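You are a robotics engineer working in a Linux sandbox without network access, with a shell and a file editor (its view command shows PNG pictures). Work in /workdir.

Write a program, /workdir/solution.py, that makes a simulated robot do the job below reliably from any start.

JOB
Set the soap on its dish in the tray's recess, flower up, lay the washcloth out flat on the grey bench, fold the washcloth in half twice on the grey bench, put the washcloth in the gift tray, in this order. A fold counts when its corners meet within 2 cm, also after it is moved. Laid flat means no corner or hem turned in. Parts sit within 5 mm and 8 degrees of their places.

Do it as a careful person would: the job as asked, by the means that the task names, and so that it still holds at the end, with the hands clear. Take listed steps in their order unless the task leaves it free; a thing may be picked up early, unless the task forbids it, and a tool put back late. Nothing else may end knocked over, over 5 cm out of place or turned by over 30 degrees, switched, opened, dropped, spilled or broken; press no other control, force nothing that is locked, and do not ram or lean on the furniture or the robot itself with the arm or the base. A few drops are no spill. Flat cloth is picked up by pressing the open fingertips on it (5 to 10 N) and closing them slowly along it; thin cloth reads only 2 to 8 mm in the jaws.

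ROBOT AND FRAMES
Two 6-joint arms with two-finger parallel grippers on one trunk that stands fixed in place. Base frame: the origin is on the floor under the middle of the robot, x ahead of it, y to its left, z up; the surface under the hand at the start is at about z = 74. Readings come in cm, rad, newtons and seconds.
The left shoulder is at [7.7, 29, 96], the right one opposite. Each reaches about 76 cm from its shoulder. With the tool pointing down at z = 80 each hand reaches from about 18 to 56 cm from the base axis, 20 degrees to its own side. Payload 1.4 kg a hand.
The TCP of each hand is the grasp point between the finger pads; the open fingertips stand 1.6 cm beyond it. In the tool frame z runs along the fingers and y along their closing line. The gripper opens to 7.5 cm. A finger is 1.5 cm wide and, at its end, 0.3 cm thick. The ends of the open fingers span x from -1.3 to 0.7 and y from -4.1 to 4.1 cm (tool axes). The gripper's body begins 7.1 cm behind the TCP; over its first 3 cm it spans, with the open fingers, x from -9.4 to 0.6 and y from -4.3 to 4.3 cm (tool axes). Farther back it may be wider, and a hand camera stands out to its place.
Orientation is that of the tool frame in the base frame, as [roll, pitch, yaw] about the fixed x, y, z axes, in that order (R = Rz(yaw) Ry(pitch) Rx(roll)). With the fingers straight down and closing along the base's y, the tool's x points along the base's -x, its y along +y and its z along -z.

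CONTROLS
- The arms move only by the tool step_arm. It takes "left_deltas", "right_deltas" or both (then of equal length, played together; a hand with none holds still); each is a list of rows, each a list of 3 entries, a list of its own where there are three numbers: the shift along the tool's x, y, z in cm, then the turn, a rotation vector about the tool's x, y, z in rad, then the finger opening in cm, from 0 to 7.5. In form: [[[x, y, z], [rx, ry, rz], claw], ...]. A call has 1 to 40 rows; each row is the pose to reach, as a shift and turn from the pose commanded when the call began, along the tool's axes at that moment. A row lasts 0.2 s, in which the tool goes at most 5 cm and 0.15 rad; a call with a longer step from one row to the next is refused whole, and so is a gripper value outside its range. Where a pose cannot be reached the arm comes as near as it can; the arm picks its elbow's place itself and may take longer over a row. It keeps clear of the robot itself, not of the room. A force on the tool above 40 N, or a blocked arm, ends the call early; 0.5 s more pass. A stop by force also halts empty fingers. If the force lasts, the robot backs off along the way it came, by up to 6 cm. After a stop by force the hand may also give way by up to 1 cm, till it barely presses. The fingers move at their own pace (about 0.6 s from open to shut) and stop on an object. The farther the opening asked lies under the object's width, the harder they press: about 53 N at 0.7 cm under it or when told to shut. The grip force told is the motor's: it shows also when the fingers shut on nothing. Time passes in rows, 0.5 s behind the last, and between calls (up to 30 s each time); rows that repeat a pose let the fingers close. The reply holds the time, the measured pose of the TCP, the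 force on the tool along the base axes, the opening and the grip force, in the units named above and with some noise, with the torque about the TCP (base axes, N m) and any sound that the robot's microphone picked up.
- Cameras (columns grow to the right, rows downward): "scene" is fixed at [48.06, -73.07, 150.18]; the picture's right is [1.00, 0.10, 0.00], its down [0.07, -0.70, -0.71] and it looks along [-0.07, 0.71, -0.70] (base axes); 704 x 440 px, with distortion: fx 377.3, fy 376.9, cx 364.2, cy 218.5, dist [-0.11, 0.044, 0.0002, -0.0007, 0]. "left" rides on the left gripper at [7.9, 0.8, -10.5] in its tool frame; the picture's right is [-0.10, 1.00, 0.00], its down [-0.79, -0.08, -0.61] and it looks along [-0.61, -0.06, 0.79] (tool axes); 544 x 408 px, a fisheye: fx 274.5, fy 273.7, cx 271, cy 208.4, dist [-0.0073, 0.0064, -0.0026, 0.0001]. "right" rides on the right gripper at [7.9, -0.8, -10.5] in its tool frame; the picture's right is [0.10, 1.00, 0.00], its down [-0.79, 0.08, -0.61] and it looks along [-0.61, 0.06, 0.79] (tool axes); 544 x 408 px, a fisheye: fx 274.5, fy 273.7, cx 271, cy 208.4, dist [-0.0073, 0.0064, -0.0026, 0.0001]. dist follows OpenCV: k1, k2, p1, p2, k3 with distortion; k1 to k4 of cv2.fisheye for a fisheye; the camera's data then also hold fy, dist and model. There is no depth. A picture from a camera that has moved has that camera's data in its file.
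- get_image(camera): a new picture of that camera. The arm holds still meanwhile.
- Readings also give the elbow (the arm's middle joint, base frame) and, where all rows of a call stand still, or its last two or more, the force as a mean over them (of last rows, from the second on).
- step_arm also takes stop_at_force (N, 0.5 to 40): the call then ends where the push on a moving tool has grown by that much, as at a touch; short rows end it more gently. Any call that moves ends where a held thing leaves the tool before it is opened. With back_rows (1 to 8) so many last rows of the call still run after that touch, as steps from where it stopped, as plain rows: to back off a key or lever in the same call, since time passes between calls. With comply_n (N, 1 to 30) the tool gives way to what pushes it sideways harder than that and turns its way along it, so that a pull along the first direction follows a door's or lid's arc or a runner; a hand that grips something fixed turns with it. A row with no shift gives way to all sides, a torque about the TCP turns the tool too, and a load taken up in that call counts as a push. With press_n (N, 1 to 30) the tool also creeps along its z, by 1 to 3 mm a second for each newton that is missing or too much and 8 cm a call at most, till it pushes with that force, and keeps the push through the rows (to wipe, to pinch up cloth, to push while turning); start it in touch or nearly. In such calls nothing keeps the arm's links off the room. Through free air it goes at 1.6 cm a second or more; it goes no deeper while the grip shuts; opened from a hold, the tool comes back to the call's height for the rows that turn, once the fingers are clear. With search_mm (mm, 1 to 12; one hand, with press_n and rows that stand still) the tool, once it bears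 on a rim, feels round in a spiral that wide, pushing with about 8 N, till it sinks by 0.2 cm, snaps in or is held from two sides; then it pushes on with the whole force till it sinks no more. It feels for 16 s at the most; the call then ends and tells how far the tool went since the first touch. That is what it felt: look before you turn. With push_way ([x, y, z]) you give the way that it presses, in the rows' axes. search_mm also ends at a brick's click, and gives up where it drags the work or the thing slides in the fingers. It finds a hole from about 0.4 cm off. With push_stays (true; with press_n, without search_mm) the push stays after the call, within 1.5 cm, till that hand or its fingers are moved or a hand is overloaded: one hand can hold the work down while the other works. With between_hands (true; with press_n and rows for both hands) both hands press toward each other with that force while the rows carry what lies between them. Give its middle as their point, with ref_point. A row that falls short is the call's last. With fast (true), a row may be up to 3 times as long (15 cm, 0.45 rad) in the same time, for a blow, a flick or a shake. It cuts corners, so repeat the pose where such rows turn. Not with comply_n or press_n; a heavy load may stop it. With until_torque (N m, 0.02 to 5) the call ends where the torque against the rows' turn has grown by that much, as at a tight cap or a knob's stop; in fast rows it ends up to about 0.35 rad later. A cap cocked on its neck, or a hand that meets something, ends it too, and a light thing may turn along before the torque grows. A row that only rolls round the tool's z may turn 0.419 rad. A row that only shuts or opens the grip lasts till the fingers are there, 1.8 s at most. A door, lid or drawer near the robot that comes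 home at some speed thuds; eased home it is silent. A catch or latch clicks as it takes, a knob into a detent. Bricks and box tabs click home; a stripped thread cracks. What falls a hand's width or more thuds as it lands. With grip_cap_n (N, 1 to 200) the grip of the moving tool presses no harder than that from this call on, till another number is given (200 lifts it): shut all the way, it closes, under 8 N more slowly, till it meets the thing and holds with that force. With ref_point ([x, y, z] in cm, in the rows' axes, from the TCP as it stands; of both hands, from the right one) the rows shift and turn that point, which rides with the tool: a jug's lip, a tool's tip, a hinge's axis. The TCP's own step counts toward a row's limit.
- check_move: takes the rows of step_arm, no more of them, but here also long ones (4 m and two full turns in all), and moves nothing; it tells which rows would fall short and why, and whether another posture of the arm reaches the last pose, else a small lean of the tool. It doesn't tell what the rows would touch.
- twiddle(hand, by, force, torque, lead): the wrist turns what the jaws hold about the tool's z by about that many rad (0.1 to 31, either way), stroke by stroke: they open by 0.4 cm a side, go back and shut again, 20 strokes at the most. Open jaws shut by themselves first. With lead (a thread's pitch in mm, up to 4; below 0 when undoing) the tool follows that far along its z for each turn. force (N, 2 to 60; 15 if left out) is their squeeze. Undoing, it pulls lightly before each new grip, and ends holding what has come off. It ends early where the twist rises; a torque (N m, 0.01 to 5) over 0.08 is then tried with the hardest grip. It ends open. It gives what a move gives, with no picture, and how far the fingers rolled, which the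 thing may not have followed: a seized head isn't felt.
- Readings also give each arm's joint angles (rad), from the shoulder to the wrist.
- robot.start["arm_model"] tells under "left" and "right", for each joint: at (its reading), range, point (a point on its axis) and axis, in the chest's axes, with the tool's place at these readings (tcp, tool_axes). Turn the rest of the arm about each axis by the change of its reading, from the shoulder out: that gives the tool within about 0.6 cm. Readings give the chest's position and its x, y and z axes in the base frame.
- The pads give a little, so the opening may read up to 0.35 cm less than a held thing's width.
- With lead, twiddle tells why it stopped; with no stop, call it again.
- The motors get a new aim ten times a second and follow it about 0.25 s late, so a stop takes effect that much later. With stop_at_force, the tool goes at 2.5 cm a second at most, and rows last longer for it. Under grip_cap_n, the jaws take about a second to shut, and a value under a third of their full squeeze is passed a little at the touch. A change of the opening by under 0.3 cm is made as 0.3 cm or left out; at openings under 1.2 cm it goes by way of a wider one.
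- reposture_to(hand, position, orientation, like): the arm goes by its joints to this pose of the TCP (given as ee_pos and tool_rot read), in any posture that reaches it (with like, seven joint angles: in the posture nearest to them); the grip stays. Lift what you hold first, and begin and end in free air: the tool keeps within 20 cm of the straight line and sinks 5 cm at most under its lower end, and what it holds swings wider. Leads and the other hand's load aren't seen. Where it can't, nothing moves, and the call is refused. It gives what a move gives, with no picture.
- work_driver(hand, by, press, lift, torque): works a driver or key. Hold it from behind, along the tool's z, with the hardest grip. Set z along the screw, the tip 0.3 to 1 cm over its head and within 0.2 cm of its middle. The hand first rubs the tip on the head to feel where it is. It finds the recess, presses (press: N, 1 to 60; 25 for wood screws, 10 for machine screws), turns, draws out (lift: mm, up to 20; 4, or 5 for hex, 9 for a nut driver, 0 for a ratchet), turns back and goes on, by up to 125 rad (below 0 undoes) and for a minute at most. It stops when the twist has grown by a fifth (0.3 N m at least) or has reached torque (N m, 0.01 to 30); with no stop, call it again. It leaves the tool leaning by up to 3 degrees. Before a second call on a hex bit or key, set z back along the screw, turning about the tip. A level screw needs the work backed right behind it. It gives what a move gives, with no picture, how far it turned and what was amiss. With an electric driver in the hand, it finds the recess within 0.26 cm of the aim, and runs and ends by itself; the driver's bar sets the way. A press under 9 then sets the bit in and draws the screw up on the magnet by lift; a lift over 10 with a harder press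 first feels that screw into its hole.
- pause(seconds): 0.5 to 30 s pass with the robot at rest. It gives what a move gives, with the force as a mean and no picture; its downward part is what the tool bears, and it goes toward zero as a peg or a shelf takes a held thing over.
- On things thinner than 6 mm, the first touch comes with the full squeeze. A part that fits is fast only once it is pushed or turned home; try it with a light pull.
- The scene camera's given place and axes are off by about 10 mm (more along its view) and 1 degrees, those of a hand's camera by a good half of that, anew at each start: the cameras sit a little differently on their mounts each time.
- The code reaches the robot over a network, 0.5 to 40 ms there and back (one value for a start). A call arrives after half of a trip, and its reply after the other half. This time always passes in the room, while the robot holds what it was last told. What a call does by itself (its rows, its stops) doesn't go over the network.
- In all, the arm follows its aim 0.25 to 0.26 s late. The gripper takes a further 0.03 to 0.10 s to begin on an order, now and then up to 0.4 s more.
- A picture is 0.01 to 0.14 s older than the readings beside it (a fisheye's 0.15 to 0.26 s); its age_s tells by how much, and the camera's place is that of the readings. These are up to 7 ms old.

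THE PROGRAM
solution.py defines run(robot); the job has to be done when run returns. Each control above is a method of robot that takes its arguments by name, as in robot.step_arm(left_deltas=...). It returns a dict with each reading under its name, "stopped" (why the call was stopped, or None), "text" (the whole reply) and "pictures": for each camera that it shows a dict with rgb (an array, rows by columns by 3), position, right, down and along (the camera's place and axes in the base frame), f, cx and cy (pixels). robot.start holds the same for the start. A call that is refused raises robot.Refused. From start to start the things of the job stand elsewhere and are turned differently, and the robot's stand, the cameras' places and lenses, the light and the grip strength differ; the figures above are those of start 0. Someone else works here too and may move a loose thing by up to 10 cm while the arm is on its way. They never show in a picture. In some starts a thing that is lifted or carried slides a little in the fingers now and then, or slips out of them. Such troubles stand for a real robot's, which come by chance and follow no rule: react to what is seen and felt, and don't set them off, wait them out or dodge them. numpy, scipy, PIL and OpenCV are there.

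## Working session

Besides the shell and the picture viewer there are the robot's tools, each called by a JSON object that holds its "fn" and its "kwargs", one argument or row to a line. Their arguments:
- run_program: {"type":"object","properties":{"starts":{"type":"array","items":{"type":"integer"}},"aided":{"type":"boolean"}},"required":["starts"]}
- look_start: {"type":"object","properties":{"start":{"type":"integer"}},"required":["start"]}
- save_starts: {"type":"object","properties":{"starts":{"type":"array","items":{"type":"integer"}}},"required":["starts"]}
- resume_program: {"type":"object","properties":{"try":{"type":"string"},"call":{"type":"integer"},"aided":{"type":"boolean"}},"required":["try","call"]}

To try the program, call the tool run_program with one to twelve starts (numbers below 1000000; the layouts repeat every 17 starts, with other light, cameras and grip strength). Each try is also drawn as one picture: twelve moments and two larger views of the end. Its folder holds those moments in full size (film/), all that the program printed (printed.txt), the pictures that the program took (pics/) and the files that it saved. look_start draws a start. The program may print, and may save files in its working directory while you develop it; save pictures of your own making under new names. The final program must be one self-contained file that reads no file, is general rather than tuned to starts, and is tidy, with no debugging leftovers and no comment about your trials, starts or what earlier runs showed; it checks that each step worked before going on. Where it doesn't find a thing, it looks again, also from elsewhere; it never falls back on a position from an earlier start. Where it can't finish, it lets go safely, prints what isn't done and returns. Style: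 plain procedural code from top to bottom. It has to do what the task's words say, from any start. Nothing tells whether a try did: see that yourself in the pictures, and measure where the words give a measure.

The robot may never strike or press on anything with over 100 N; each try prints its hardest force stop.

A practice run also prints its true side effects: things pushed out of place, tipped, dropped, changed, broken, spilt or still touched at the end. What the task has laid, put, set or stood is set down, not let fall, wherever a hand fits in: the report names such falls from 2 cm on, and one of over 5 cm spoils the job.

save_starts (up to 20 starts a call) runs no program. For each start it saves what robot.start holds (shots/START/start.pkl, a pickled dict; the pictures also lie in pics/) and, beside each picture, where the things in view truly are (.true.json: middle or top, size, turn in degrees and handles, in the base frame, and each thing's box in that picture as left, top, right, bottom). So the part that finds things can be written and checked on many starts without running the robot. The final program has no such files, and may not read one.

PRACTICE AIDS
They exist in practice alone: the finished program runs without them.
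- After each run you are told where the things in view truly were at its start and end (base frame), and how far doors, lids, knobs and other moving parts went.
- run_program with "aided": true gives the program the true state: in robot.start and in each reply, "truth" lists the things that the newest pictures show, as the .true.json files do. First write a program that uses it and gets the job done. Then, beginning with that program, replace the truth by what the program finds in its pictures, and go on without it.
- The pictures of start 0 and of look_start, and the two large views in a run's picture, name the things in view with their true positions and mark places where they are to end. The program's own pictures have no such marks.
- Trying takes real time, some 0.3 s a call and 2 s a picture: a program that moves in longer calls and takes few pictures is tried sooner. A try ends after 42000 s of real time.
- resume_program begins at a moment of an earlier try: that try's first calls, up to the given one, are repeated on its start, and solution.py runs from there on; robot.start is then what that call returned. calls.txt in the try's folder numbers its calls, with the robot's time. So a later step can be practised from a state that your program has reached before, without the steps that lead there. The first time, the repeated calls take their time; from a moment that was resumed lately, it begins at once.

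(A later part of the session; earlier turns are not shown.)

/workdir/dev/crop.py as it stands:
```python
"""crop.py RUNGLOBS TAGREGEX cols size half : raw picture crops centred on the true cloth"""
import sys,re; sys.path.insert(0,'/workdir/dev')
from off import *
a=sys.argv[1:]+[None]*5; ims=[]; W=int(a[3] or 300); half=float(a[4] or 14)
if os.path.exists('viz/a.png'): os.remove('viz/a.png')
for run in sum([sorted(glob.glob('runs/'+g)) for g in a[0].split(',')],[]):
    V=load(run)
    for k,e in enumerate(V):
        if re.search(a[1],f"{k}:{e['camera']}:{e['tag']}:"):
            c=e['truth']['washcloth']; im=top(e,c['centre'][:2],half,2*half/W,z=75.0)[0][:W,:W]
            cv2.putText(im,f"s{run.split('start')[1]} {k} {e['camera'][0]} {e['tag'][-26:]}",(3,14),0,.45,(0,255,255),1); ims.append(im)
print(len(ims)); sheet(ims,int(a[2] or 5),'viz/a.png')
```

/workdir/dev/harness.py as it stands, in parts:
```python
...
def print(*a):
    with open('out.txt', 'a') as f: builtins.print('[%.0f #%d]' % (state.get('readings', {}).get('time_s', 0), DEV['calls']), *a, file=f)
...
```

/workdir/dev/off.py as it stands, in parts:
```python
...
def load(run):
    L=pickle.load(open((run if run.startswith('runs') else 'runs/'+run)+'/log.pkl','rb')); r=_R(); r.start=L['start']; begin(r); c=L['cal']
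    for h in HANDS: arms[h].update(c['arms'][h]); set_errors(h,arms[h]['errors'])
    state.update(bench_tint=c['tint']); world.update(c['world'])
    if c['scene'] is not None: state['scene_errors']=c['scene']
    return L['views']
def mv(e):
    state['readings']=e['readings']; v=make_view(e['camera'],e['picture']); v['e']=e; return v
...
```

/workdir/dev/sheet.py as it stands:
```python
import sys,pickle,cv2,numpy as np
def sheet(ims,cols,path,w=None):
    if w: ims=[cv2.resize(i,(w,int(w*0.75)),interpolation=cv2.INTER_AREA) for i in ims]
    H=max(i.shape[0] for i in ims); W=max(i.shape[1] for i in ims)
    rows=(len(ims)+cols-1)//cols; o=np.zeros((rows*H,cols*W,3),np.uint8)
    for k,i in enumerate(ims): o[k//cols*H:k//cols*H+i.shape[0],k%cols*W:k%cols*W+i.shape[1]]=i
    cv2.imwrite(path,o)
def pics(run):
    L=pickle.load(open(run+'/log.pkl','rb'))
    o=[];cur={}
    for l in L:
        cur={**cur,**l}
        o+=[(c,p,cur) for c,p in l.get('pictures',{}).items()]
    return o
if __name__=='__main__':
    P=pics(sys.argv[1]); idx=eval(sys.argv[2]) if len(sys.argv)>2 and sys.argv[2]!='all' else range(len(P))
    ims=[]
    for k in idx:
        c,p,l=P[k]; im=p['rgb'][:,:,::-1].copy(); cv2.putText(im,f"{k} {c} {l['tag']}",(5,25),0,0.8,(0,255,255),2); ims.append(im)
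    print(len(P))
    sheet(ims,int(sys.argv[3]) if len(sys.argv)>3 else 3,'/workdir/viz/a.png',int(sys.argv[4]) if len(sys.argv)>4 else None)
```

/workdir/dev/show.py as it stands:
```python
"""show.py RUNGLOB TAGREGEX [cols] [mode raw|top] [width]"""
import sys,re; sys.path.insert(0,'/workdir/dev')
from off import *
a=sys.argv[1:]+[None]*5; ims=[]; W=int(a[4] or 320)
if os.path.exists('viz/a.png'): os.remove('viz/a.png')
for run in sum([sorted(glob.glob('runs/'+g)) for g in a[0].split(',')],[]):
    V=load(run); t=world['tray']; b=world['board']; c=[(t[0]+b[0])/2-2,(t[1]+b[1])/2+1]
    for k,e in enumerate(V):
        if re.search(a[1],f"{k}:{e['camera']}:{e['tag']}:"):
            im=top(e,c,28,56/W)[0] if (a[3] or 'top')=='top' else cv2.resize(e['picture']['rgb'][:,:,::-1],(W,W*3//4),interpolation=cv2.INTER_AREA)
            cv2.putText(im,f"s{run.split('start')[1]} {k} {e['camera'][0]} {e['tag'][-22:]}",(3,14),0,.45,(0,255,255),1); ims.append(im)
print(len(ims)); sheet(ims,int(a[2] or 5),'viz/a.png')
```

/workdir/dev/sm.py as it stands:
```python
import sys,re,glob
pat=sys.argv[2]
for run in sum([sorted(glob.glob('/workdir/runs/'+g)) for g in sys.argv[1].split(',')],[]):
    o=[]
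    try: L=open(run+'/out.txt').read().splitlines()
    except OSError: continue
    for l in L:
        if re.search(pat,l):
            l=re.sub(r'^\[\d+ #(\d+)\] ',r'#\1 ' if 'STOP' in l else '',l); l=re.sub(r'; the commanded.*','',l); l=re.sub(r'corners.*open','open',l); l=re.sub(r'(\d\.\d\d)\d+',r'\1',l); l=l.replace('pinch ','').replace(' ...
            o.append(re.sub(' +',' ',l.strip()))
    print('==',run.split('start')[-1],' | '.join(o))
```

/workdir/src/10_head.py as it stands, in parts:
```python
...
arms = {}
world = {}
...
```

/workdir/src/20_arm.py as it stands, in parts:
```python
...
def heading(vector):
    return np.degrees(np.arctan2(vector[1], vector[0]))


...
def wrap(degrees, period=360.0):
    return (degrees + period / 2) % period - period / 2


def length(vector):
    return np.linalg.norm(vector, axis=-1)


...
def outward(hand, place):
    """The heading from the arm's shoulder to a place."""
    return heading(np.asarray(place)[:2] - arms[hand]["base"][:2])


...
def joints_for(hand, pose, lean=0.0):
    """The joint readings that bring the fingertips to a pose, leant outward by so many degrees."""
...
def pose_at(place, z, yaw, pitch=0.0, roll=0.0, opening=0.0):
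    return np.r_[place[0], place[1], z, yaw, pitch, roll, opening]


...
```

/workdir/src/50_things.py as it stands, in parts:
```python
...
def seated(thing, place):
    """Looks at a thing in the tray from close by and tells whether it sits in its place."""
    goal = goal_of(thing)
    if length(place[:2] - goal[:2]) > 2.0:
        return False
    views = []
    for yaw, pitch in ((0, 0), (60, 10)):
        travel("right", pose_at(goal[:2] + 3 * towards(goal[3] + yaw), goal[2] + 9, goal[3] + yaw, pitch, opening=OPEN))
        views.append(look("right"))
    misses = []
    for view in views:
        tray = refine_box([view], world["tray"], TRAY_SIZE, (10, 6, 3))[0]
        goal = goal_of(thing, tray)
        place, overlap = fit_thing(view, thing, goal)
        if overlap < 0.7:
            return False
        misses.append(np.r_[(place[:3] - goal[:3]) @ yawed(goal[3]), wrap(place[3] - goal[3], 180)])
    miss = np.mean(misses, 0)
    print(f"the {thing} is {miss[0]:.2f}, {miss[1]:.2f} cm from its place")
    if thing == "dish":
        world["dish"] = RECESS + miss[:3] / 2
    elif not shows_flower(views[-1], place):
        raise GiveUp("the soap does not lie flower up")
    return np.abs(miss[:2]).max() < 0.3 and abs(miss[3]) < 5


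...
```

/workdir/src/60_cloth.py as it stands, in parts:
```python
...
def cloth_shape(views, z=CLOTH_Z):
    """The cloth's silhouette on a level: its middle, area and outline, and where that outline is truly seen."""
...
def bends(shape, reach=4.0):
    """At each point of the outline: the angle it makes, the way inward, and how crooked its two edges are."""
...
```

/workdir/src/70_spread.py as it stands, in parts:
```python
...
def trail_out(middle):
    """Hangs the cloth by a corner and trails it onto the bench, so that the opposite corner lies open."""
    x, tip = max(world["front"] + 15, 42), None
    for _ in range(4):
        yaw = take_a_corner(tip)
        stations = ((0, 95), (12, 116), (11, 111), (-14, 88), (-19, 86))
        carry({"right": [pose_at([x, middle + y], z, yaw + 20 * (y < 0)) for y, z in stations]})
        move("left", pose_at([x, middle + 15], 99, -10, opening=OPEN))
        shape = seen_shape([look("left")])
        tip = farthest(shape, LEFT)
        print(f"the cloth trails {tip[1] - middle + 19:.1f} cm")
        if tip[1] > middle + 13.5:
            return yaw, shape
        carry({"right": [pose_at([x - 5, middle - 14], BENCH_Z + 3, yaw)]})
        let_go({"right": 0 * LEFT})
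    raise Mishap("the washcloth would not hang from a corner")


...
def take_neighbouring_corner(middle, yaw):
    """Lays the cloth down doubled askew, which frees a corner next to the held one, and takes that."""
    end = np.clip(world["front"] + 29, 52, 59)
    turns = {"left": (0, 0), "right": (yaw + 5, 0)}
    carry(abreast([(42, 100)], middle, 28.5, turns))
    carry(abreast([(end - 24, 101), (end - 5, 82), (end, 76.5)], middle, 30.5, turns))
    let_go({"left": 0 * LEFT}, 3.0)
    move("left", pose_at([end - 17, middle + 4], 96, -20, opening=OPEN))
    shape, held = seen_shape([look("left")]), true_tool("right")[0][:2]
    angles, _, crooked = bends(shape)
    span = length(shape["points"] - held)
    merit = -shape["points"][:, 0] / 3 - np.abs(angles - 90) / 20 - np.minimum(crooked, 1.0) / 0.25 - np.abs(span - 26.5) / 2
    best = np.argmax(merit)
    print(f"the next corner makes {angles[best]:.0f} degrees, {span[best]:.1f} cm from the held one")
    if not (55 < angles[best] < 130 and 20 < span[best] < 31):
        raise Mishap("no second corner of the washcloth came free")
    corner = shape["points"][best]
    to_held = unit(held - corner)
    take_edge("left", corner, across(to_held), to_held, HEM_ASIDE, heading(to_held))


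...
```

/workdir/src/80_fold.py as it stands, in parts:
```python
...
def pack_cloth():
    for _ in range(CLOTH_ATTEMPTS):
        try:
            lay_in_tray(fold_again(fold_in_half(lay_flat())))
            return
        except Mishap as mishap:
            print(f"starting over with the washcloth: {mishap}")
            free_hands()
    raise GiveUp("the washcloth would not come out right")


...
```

View /workdir/viz/a.png

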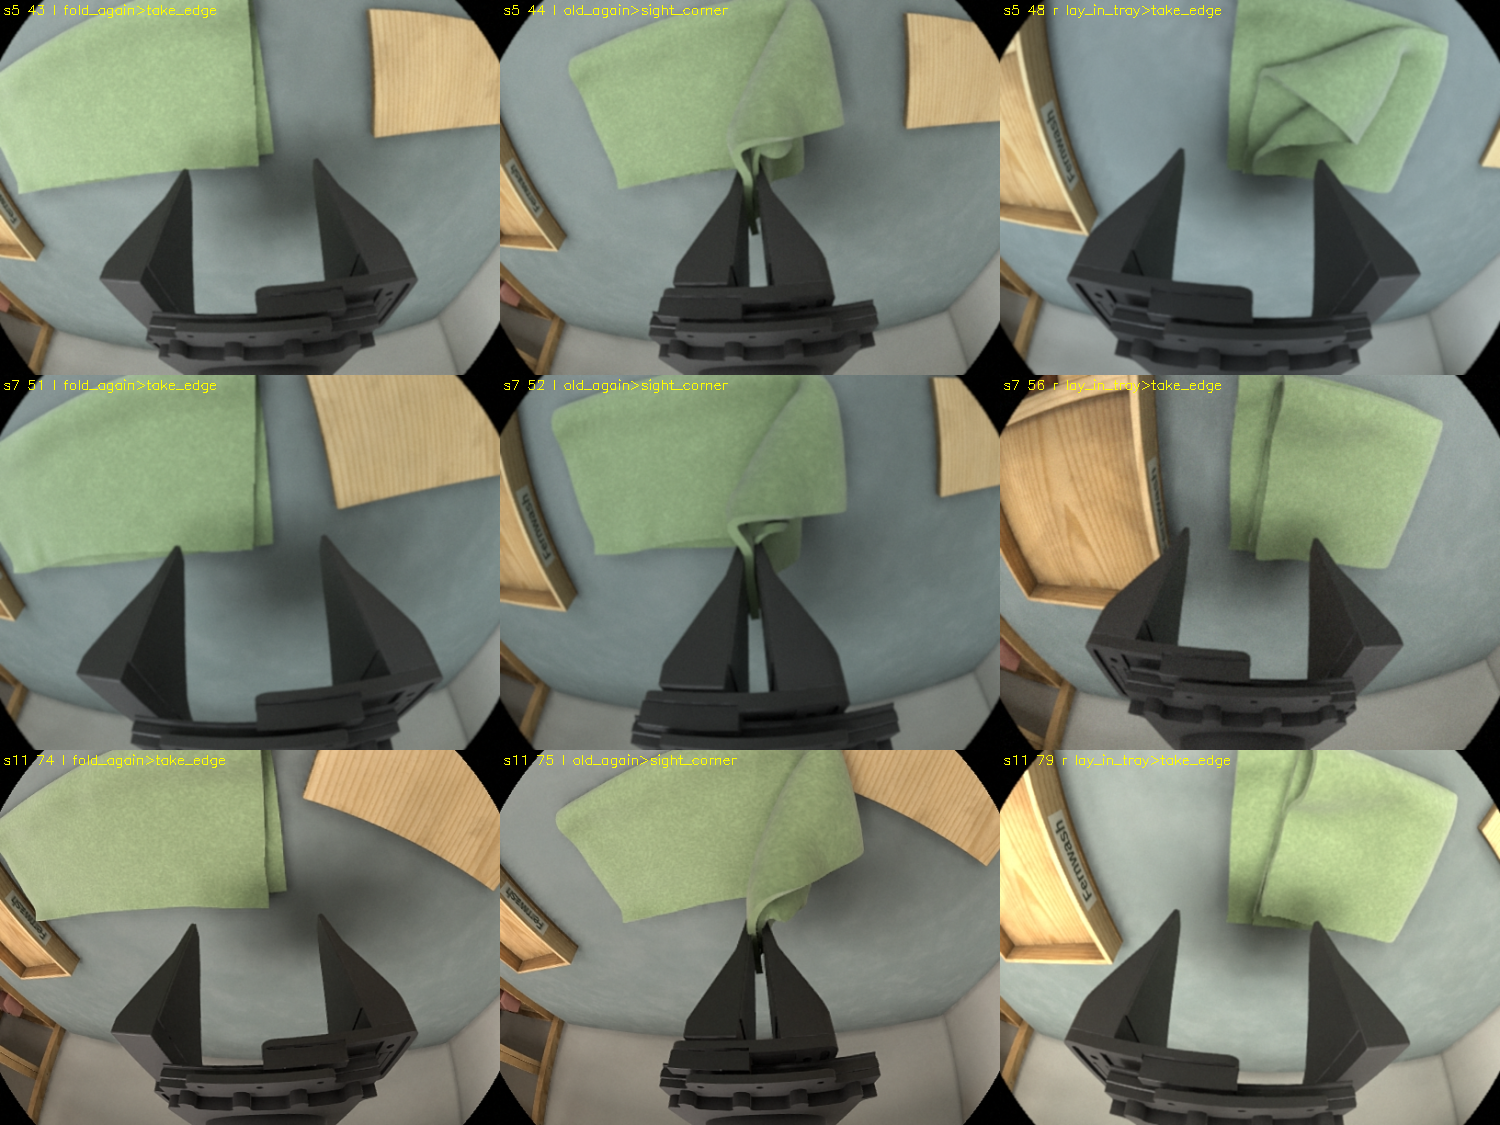

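```bash
cd /workdir; python3 dev/sm.py '015_start0,015_start3,015_start4,015_start6,015_start12,015_start8,015_start9,015_start5,015_start7,015_start11' '\. pinch|trails|next corner|starting|scoop.*False' | sed 's/right /r/g; s/left /l/g; s/the cloth trails/T/g; s/starting over with the washcloth: //g;s/\. //g; s/the next corner makes/N/g; s/ cm from the held one//g' | cut -c1-520; python3 dev/crop.py '015_start0,015_start3,015_start4' 'right:.*take_a_corner>find_cloth' 7 215 20
```

```text
== 0 rFalse 7.48 | rFalse 7.27 | rTrue 0.95 | T 11.3 cm | rTrue 0.38 | T 31.3 cm | rFalse 0.0 | rFalse 0.0 | rFalse 0.0 | rTrue 0.71 | T 23.4 cm | rTrue 0.27 | T 31.3 cm | the washcloth would not hang from a corner | rFalse 7.5 | rFalse 7.27 | rFalse 7.27 | rFalse 7.31 | rFalse 7.31 | no corner of the washcloth could be taken
== 3 rTrue 0.38 | T 26.2 cm | rTrue 0.24 | T 31.1 cm | rTrue 0.45 | T 32.1 cm | rFalse 0.0 | rTrue 0.42 | T 31.5 cm | the washcloth would not hang from a corner | rTrue 0.38 | T 33.1 cm | lTrue 0.32 | N 92 degrees, 22.4 | the washcloth slipped from the fingers
== 4 rFalse 7.49 | rFalse 7.25 | rFalse 7.25 | rFalse 7.29 | rFalse 7.29 | no corner of the washcloth could be taken | rFalse 7.49 | rFalse 7.29 | rTrue 0.51 | T 22.1 cm | rTrue 0.47 | T 24.5 cm | rTrue 0.35 | T 31.0 cm | rTrue 0.47 | T 21.3 cm | the washcloth would not hang from a corner
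== 6 rTrue 0.52 | T 23.3 cm | rFalse 0.0 | rTrue 0.48 | T 29.4 cm | rFalse 0.0 | rTrue 0.33 | T 26.8 cm | rTrue 0.33 | the washcloth slipped from the fingers | rFalse 0.0 | rTrue 0.3 | T 33.4 cm | lTrue 0.33 | N 126 degrees, 26.2 | the washcloth did not come to lie flat
== 12 rTrue 0.39 | rTrue 0.66 | T 32.7 cm | lTrue 0.31 | N 91 degrees, 20.6 | scoop lFalse 7.06 | scoop lFalse 7.33 | scoop lFalse 7.33 | the lhand did not get hold of the washcloth's edge | rTrue 0.94 | T 27.7 cm | rFalse 7.25 | rFalse 7.29 | rFalse 7.29 | rTrue 0.47 | T 23.2 cm | rTrue 0.27 | T 31.4 cm | rFalse 7.33 | rFalse 7.29 | rFalse 7.29 | rFalse 7.29 | rFalse 7.25 | no corner of the washcloth could be taken
== 8 rTrue 0.34 | T 35.5 cm | lTrue 0.37 | N 90 degrees, 25.7 | the second fold is not true | rTrue 0.43 | T 23.6 cm | rTrue 0.4 | T 31.7 cm | rTrue 0.28 | T 33.6 cm | lTrue 0.31 | N 96 degrees, 22.5 | scoop lFalse 0.25
== 9 rTrue 0.33 | T 35.1 cm | lTrue 0.43 | N 97 degrees, 25.3 | the folded washcloth does not lie neatly in the tray | rTrue 0.33 | T 15.1 cm | rTrue 0.26 | T 34.5 cm | lTrue 0.73 | N 94 degrees, 26.6 | the folded washcloth does not lie neatly in the tray
== 5 rTrue 0.29 | T 36.4 cm | lTrue 0.36 | N 94 degrees, 26.0
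== 7 rTrue 0.35 | T 33.9 cm | lTrue 0.33 | N 96 degrees, 24.2
== 11 rTrue 0.33 | T 33.9 cm | lTrue 0.37 | N 95 degrees, 25.6
31
```

View /workdir/viz/a.png

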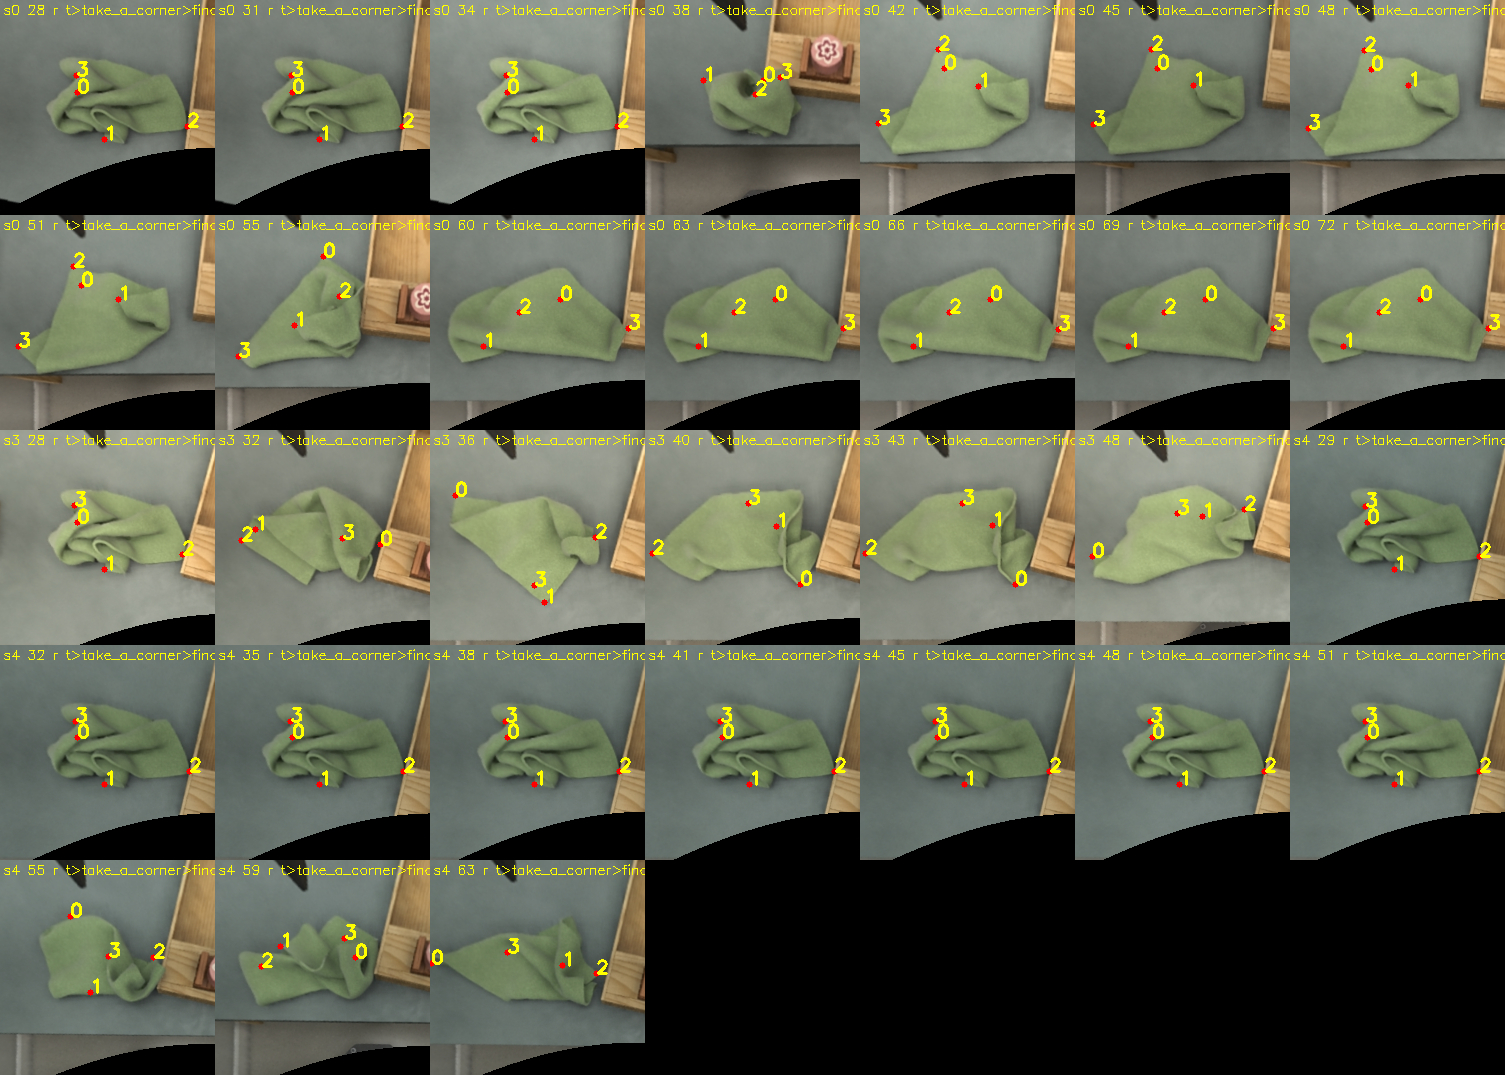

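```bash
cd /workdir; cat > dev/b9.py <<'E'
import sys; sys.path.insert(0,'/workdir/dev')
from off import *
for run,k in (('015_start4',29),('015_start0',28),('015_start0',60),('015_start3',28)):
    V=load(run); world.update(V[k]['world']); shape=cloth_shape([mv(V[k-1]),mv(V[k])])
    angles, inward, crooked = bends(shape); points = shape["points"]
    merit = length(points - shape["middle"]) / 5 - np.abs(angles - 88) / 20 - np.minimum(crooked, 1.0) / 0.25
    merit -= np.maximum(length(points - arms["right"]["base"][:2]) - 57, 0) + np.maximum(world["front"] - points[:, 0], 0)
    b=np.argmax(merit); way=inward[b]; place=points[b]+2.3*way; off=wrap(heading(way)-outward('right',place)); turn = off if abs(off) < 100 else wrap(off, 180)
    C=np.array(V[k]['truth']['washcloth']['own_corners']); c=np.argmin(length(points-C[2,:2]))
    print(run,points[b],angles[b],crooked[b],merit[b],'way',heading(way),'turn',turn,joints_for('right',pose_at(place,75.3,outward('right',place)+turn)),'| true corner',C[2],points[c],angles[c],crooked[c],merit[c])
E
python3 dev/b9.py; python3 dev/crop.py '015_start0,015_start3,015_start4,015_start6,015_start12,015_start5,015_start7' 'left:lay_flat>trail_out:' 7 215 24
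```

```text
015_start4 [43.47 11.5 ] 129.34055630991816 0.2371065148353228 -0.9210759980824441 way -19.932076714043173 turn -65.70041026135551 [ 0.72  1.49  0.23  1.41  0.03 -1.02] | true corner [ 44.1 -10.1  74.3] [44.14 -9.92] 80.01672956048169 9.0 -1.7259871799219724
015_start0 [52.62  5.29] 85.55594358811962 0.4464569779912029 -0.8420221981279106 way -87.7484602872091 turn 57.019792350541024 [ 0.68  1.48  0.25  1.47 -0.    0.94] | true corner [ 49.  -19.7  75.2] [ 49.02 -19.33] 107.11892861264981 9.0 -2.3438255854915924
015_start0 [39.84 10.33] 94.84084486603534 0.37492171567148674 1.354087875236092 way -29.484221788611475 turn -77.04648522237115 [ 0.73  1.47  0.25  1.47 -0.   -1.23] | true corner [48.4 -0.9 75.8] [54.18  0.39] 199.19965538687796 0.10541422030823488 -4.40228528800947
015_start3 [42.15  5.26] 88.88123509001599 0.4079950249322678 0.8483782415111558 way -87.19716251991372 turn 50.53073535165288 [ 0.83  1.32  0.54  1.28 -0.01  0.81] | true corner [ 39.1 -19.   75.8] [ 39.23 -18.96] 102.31840577323737 9.0 -2.1960952269322345
23
```

View /workdir/viz/a.png

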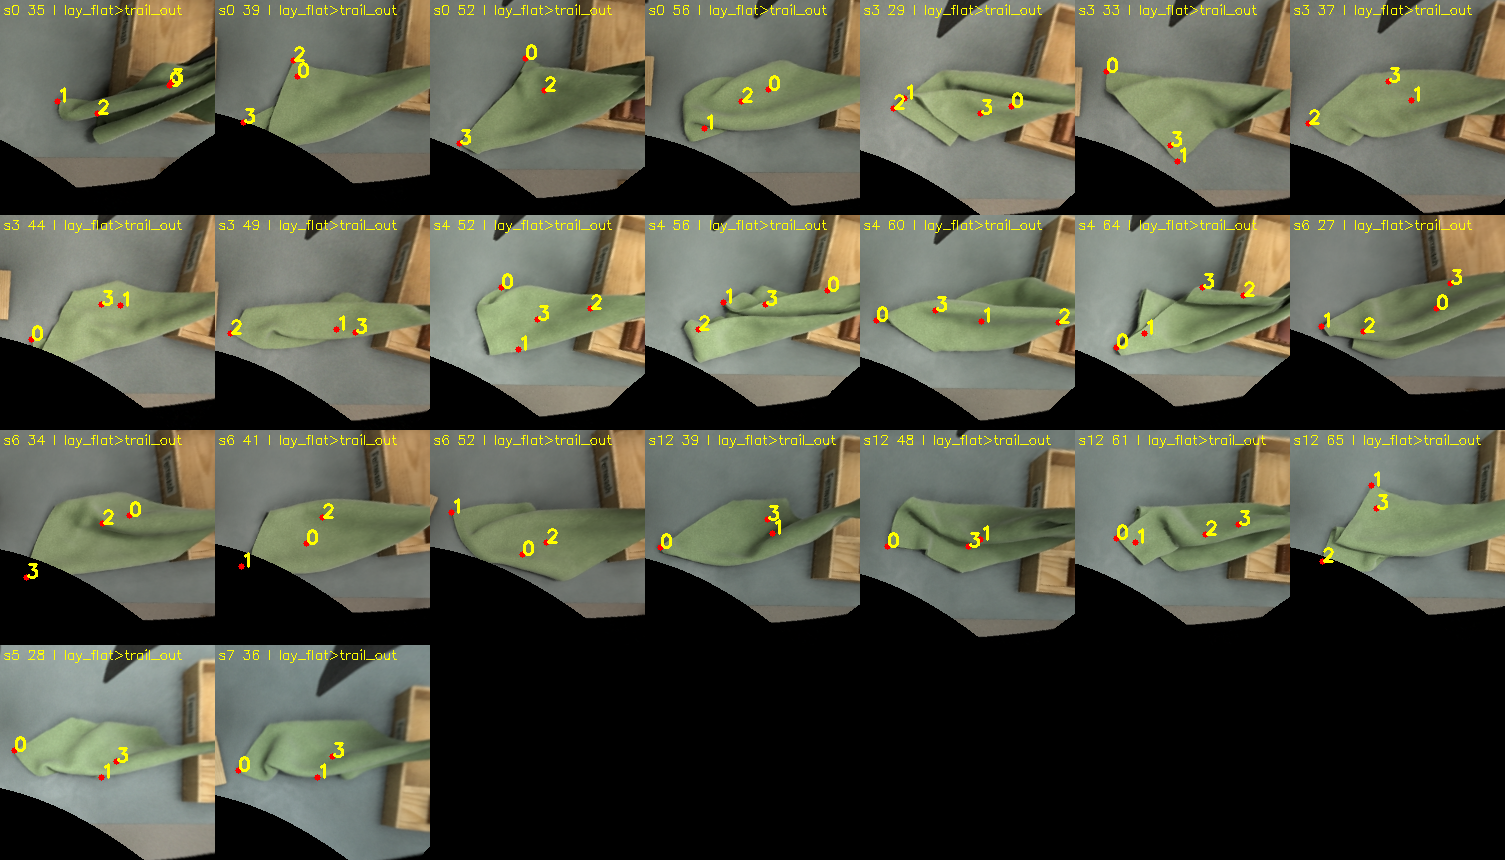

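```bash
cd /workdir; head -4 runs/015_start2/out.txt | cut -c1-200; sed -n 5,14p runs/015_start10/out.txt | cut -c1-200; grep -E 'soap is|TRUE soap' runs/015_start11/out.txt; grep -hE ' is .* from its|TRUE (soap|dish)' runs/015_start{0,3,4,5,6,7,8,9,10,12}/out.txt | sed 's/^\[[^]]*\] //; s/ cm from its place//; s/TRUE [a-z]*//' | paste - - ; python3 dev/show.py '015_start10,015_start11' '^(1[6-9]|2[01]):right:(pick_up|seated)|^(3[0-9]):right:seated' 4 raw 380
```

```text
[4 #4] . plan_move dish (('left', 0), [26.8, -1.2, 74.0, -90.0])
[10 #7] . pick_up left False 7.5
[16 #10] . plan_move dish None
[21 #13] ODD draw_nearer left hand out of reach, approached as far as the arm can: row 13 (row 13: the arm would meet the robot's body; short by 0.2 cm and 0.0 rad)
[48 #33] . pick_up right True 5.55
[68 #44] . set_down right True 7.5
[82 #54] the dish is 0.15, 0.04 cm from its place
[82 #54] TRUE dish True [0.34, 0.15] 76.8 tilt 0
[86 #57] . plan_move soap (('right', 6), [32.2, -29.7, 78.8, -2.5])
[94 #61] . pick_up right False 7.5
[100 #65] . plan_move soap (('right', 6), [32.2, -29.7, 78.8, -2.5])
[108 #69] . pick_up right False 7.5
[114 #73] . plan_move soap (('right', 6), [32.2, -29.7, 78.8, -2.5])
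[122 #77] . pick_up right False 7.5
[180 #130] TRUE soap False [-0.03, -0.04] 78.7 tilt 0
[208 #155] TRUE soap False [0.14, -0.26] 78.7 tilt 0
[238 #182] TRUE soap False [0.17, -0.06] 78.7 tilt 0
[268 #209] TRUE soap False [0.19, -0.67] 78.6 tilt 8
[298 #236] the soap is -0.03, -0.04 cm from its place
[298 #236] TRUE soap True [0.06, -0.15] 78.7 tilt 0
the dish is 0.04, -0.08	 True [0.17, 0.06] 76.8 tilt 0
the soap is -0.00, 0.02	 True [0.07, 0.05] 78.7 tilt 0
the dish is 0.05, 0.05	 True [0.13, 0.26] 76.8 tilt 0
the soap is -0.00, 0.03	 True [0.06, 0.14] 78.7 tilt 0
the dish is 0.01, 0.04	 True [0.07, 0.27] 76.8 tilt 0
the soap is -0.09, 0.16	 True [-0.03, 0.25] 78.7 tilt 0
the dish is 0.13, -0.06	 True [0.25, 0.0] 76.8 tilt 0
the soap is 0.02, 0.17	 True [0.15, 0.2] 78.7 tilt 0
the dish is 0.07, -0.33	 False [0.11, -0.28] 76.8 tilt 4
the dish is -0.07, 0.07	 True [-0.02, 0.25] 76.8 tilt 0
the soap is 0.07, 0.03	 True [0.07, 0.13] 78.7 tilt 0
the dish is -0.04, 0.03	 True [0.08, 0.13] 76.8 tilt 0
the soap is 0.08, 0.25	 True [0.07, 0.23] 78.7 tilt 0
the dish is 0.08, -0.25	 True [0.14, -0.19] 76.8 tilt 0
the soap is -0.02, 0.05	 True [0.08, -0.06] 78.7 tilt 0
the dish is 0.10, 0.05	 True [0.25, 0.12] 76.8 tilt 0
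the soap is 0.11, 0.02	 True [0.25, 0.12] 78.7 tilt 0
the dish is 0.15, 0.04	 True [0.34, 0.15] 76.8 tilt 0
the dish is 0.12, -0.01	 True [0.21, 0.02] 76.8 tilt 0
the soap is -0.02, 0.01	 True [0.02, -0.1] 78.7 tilt 0
7
```

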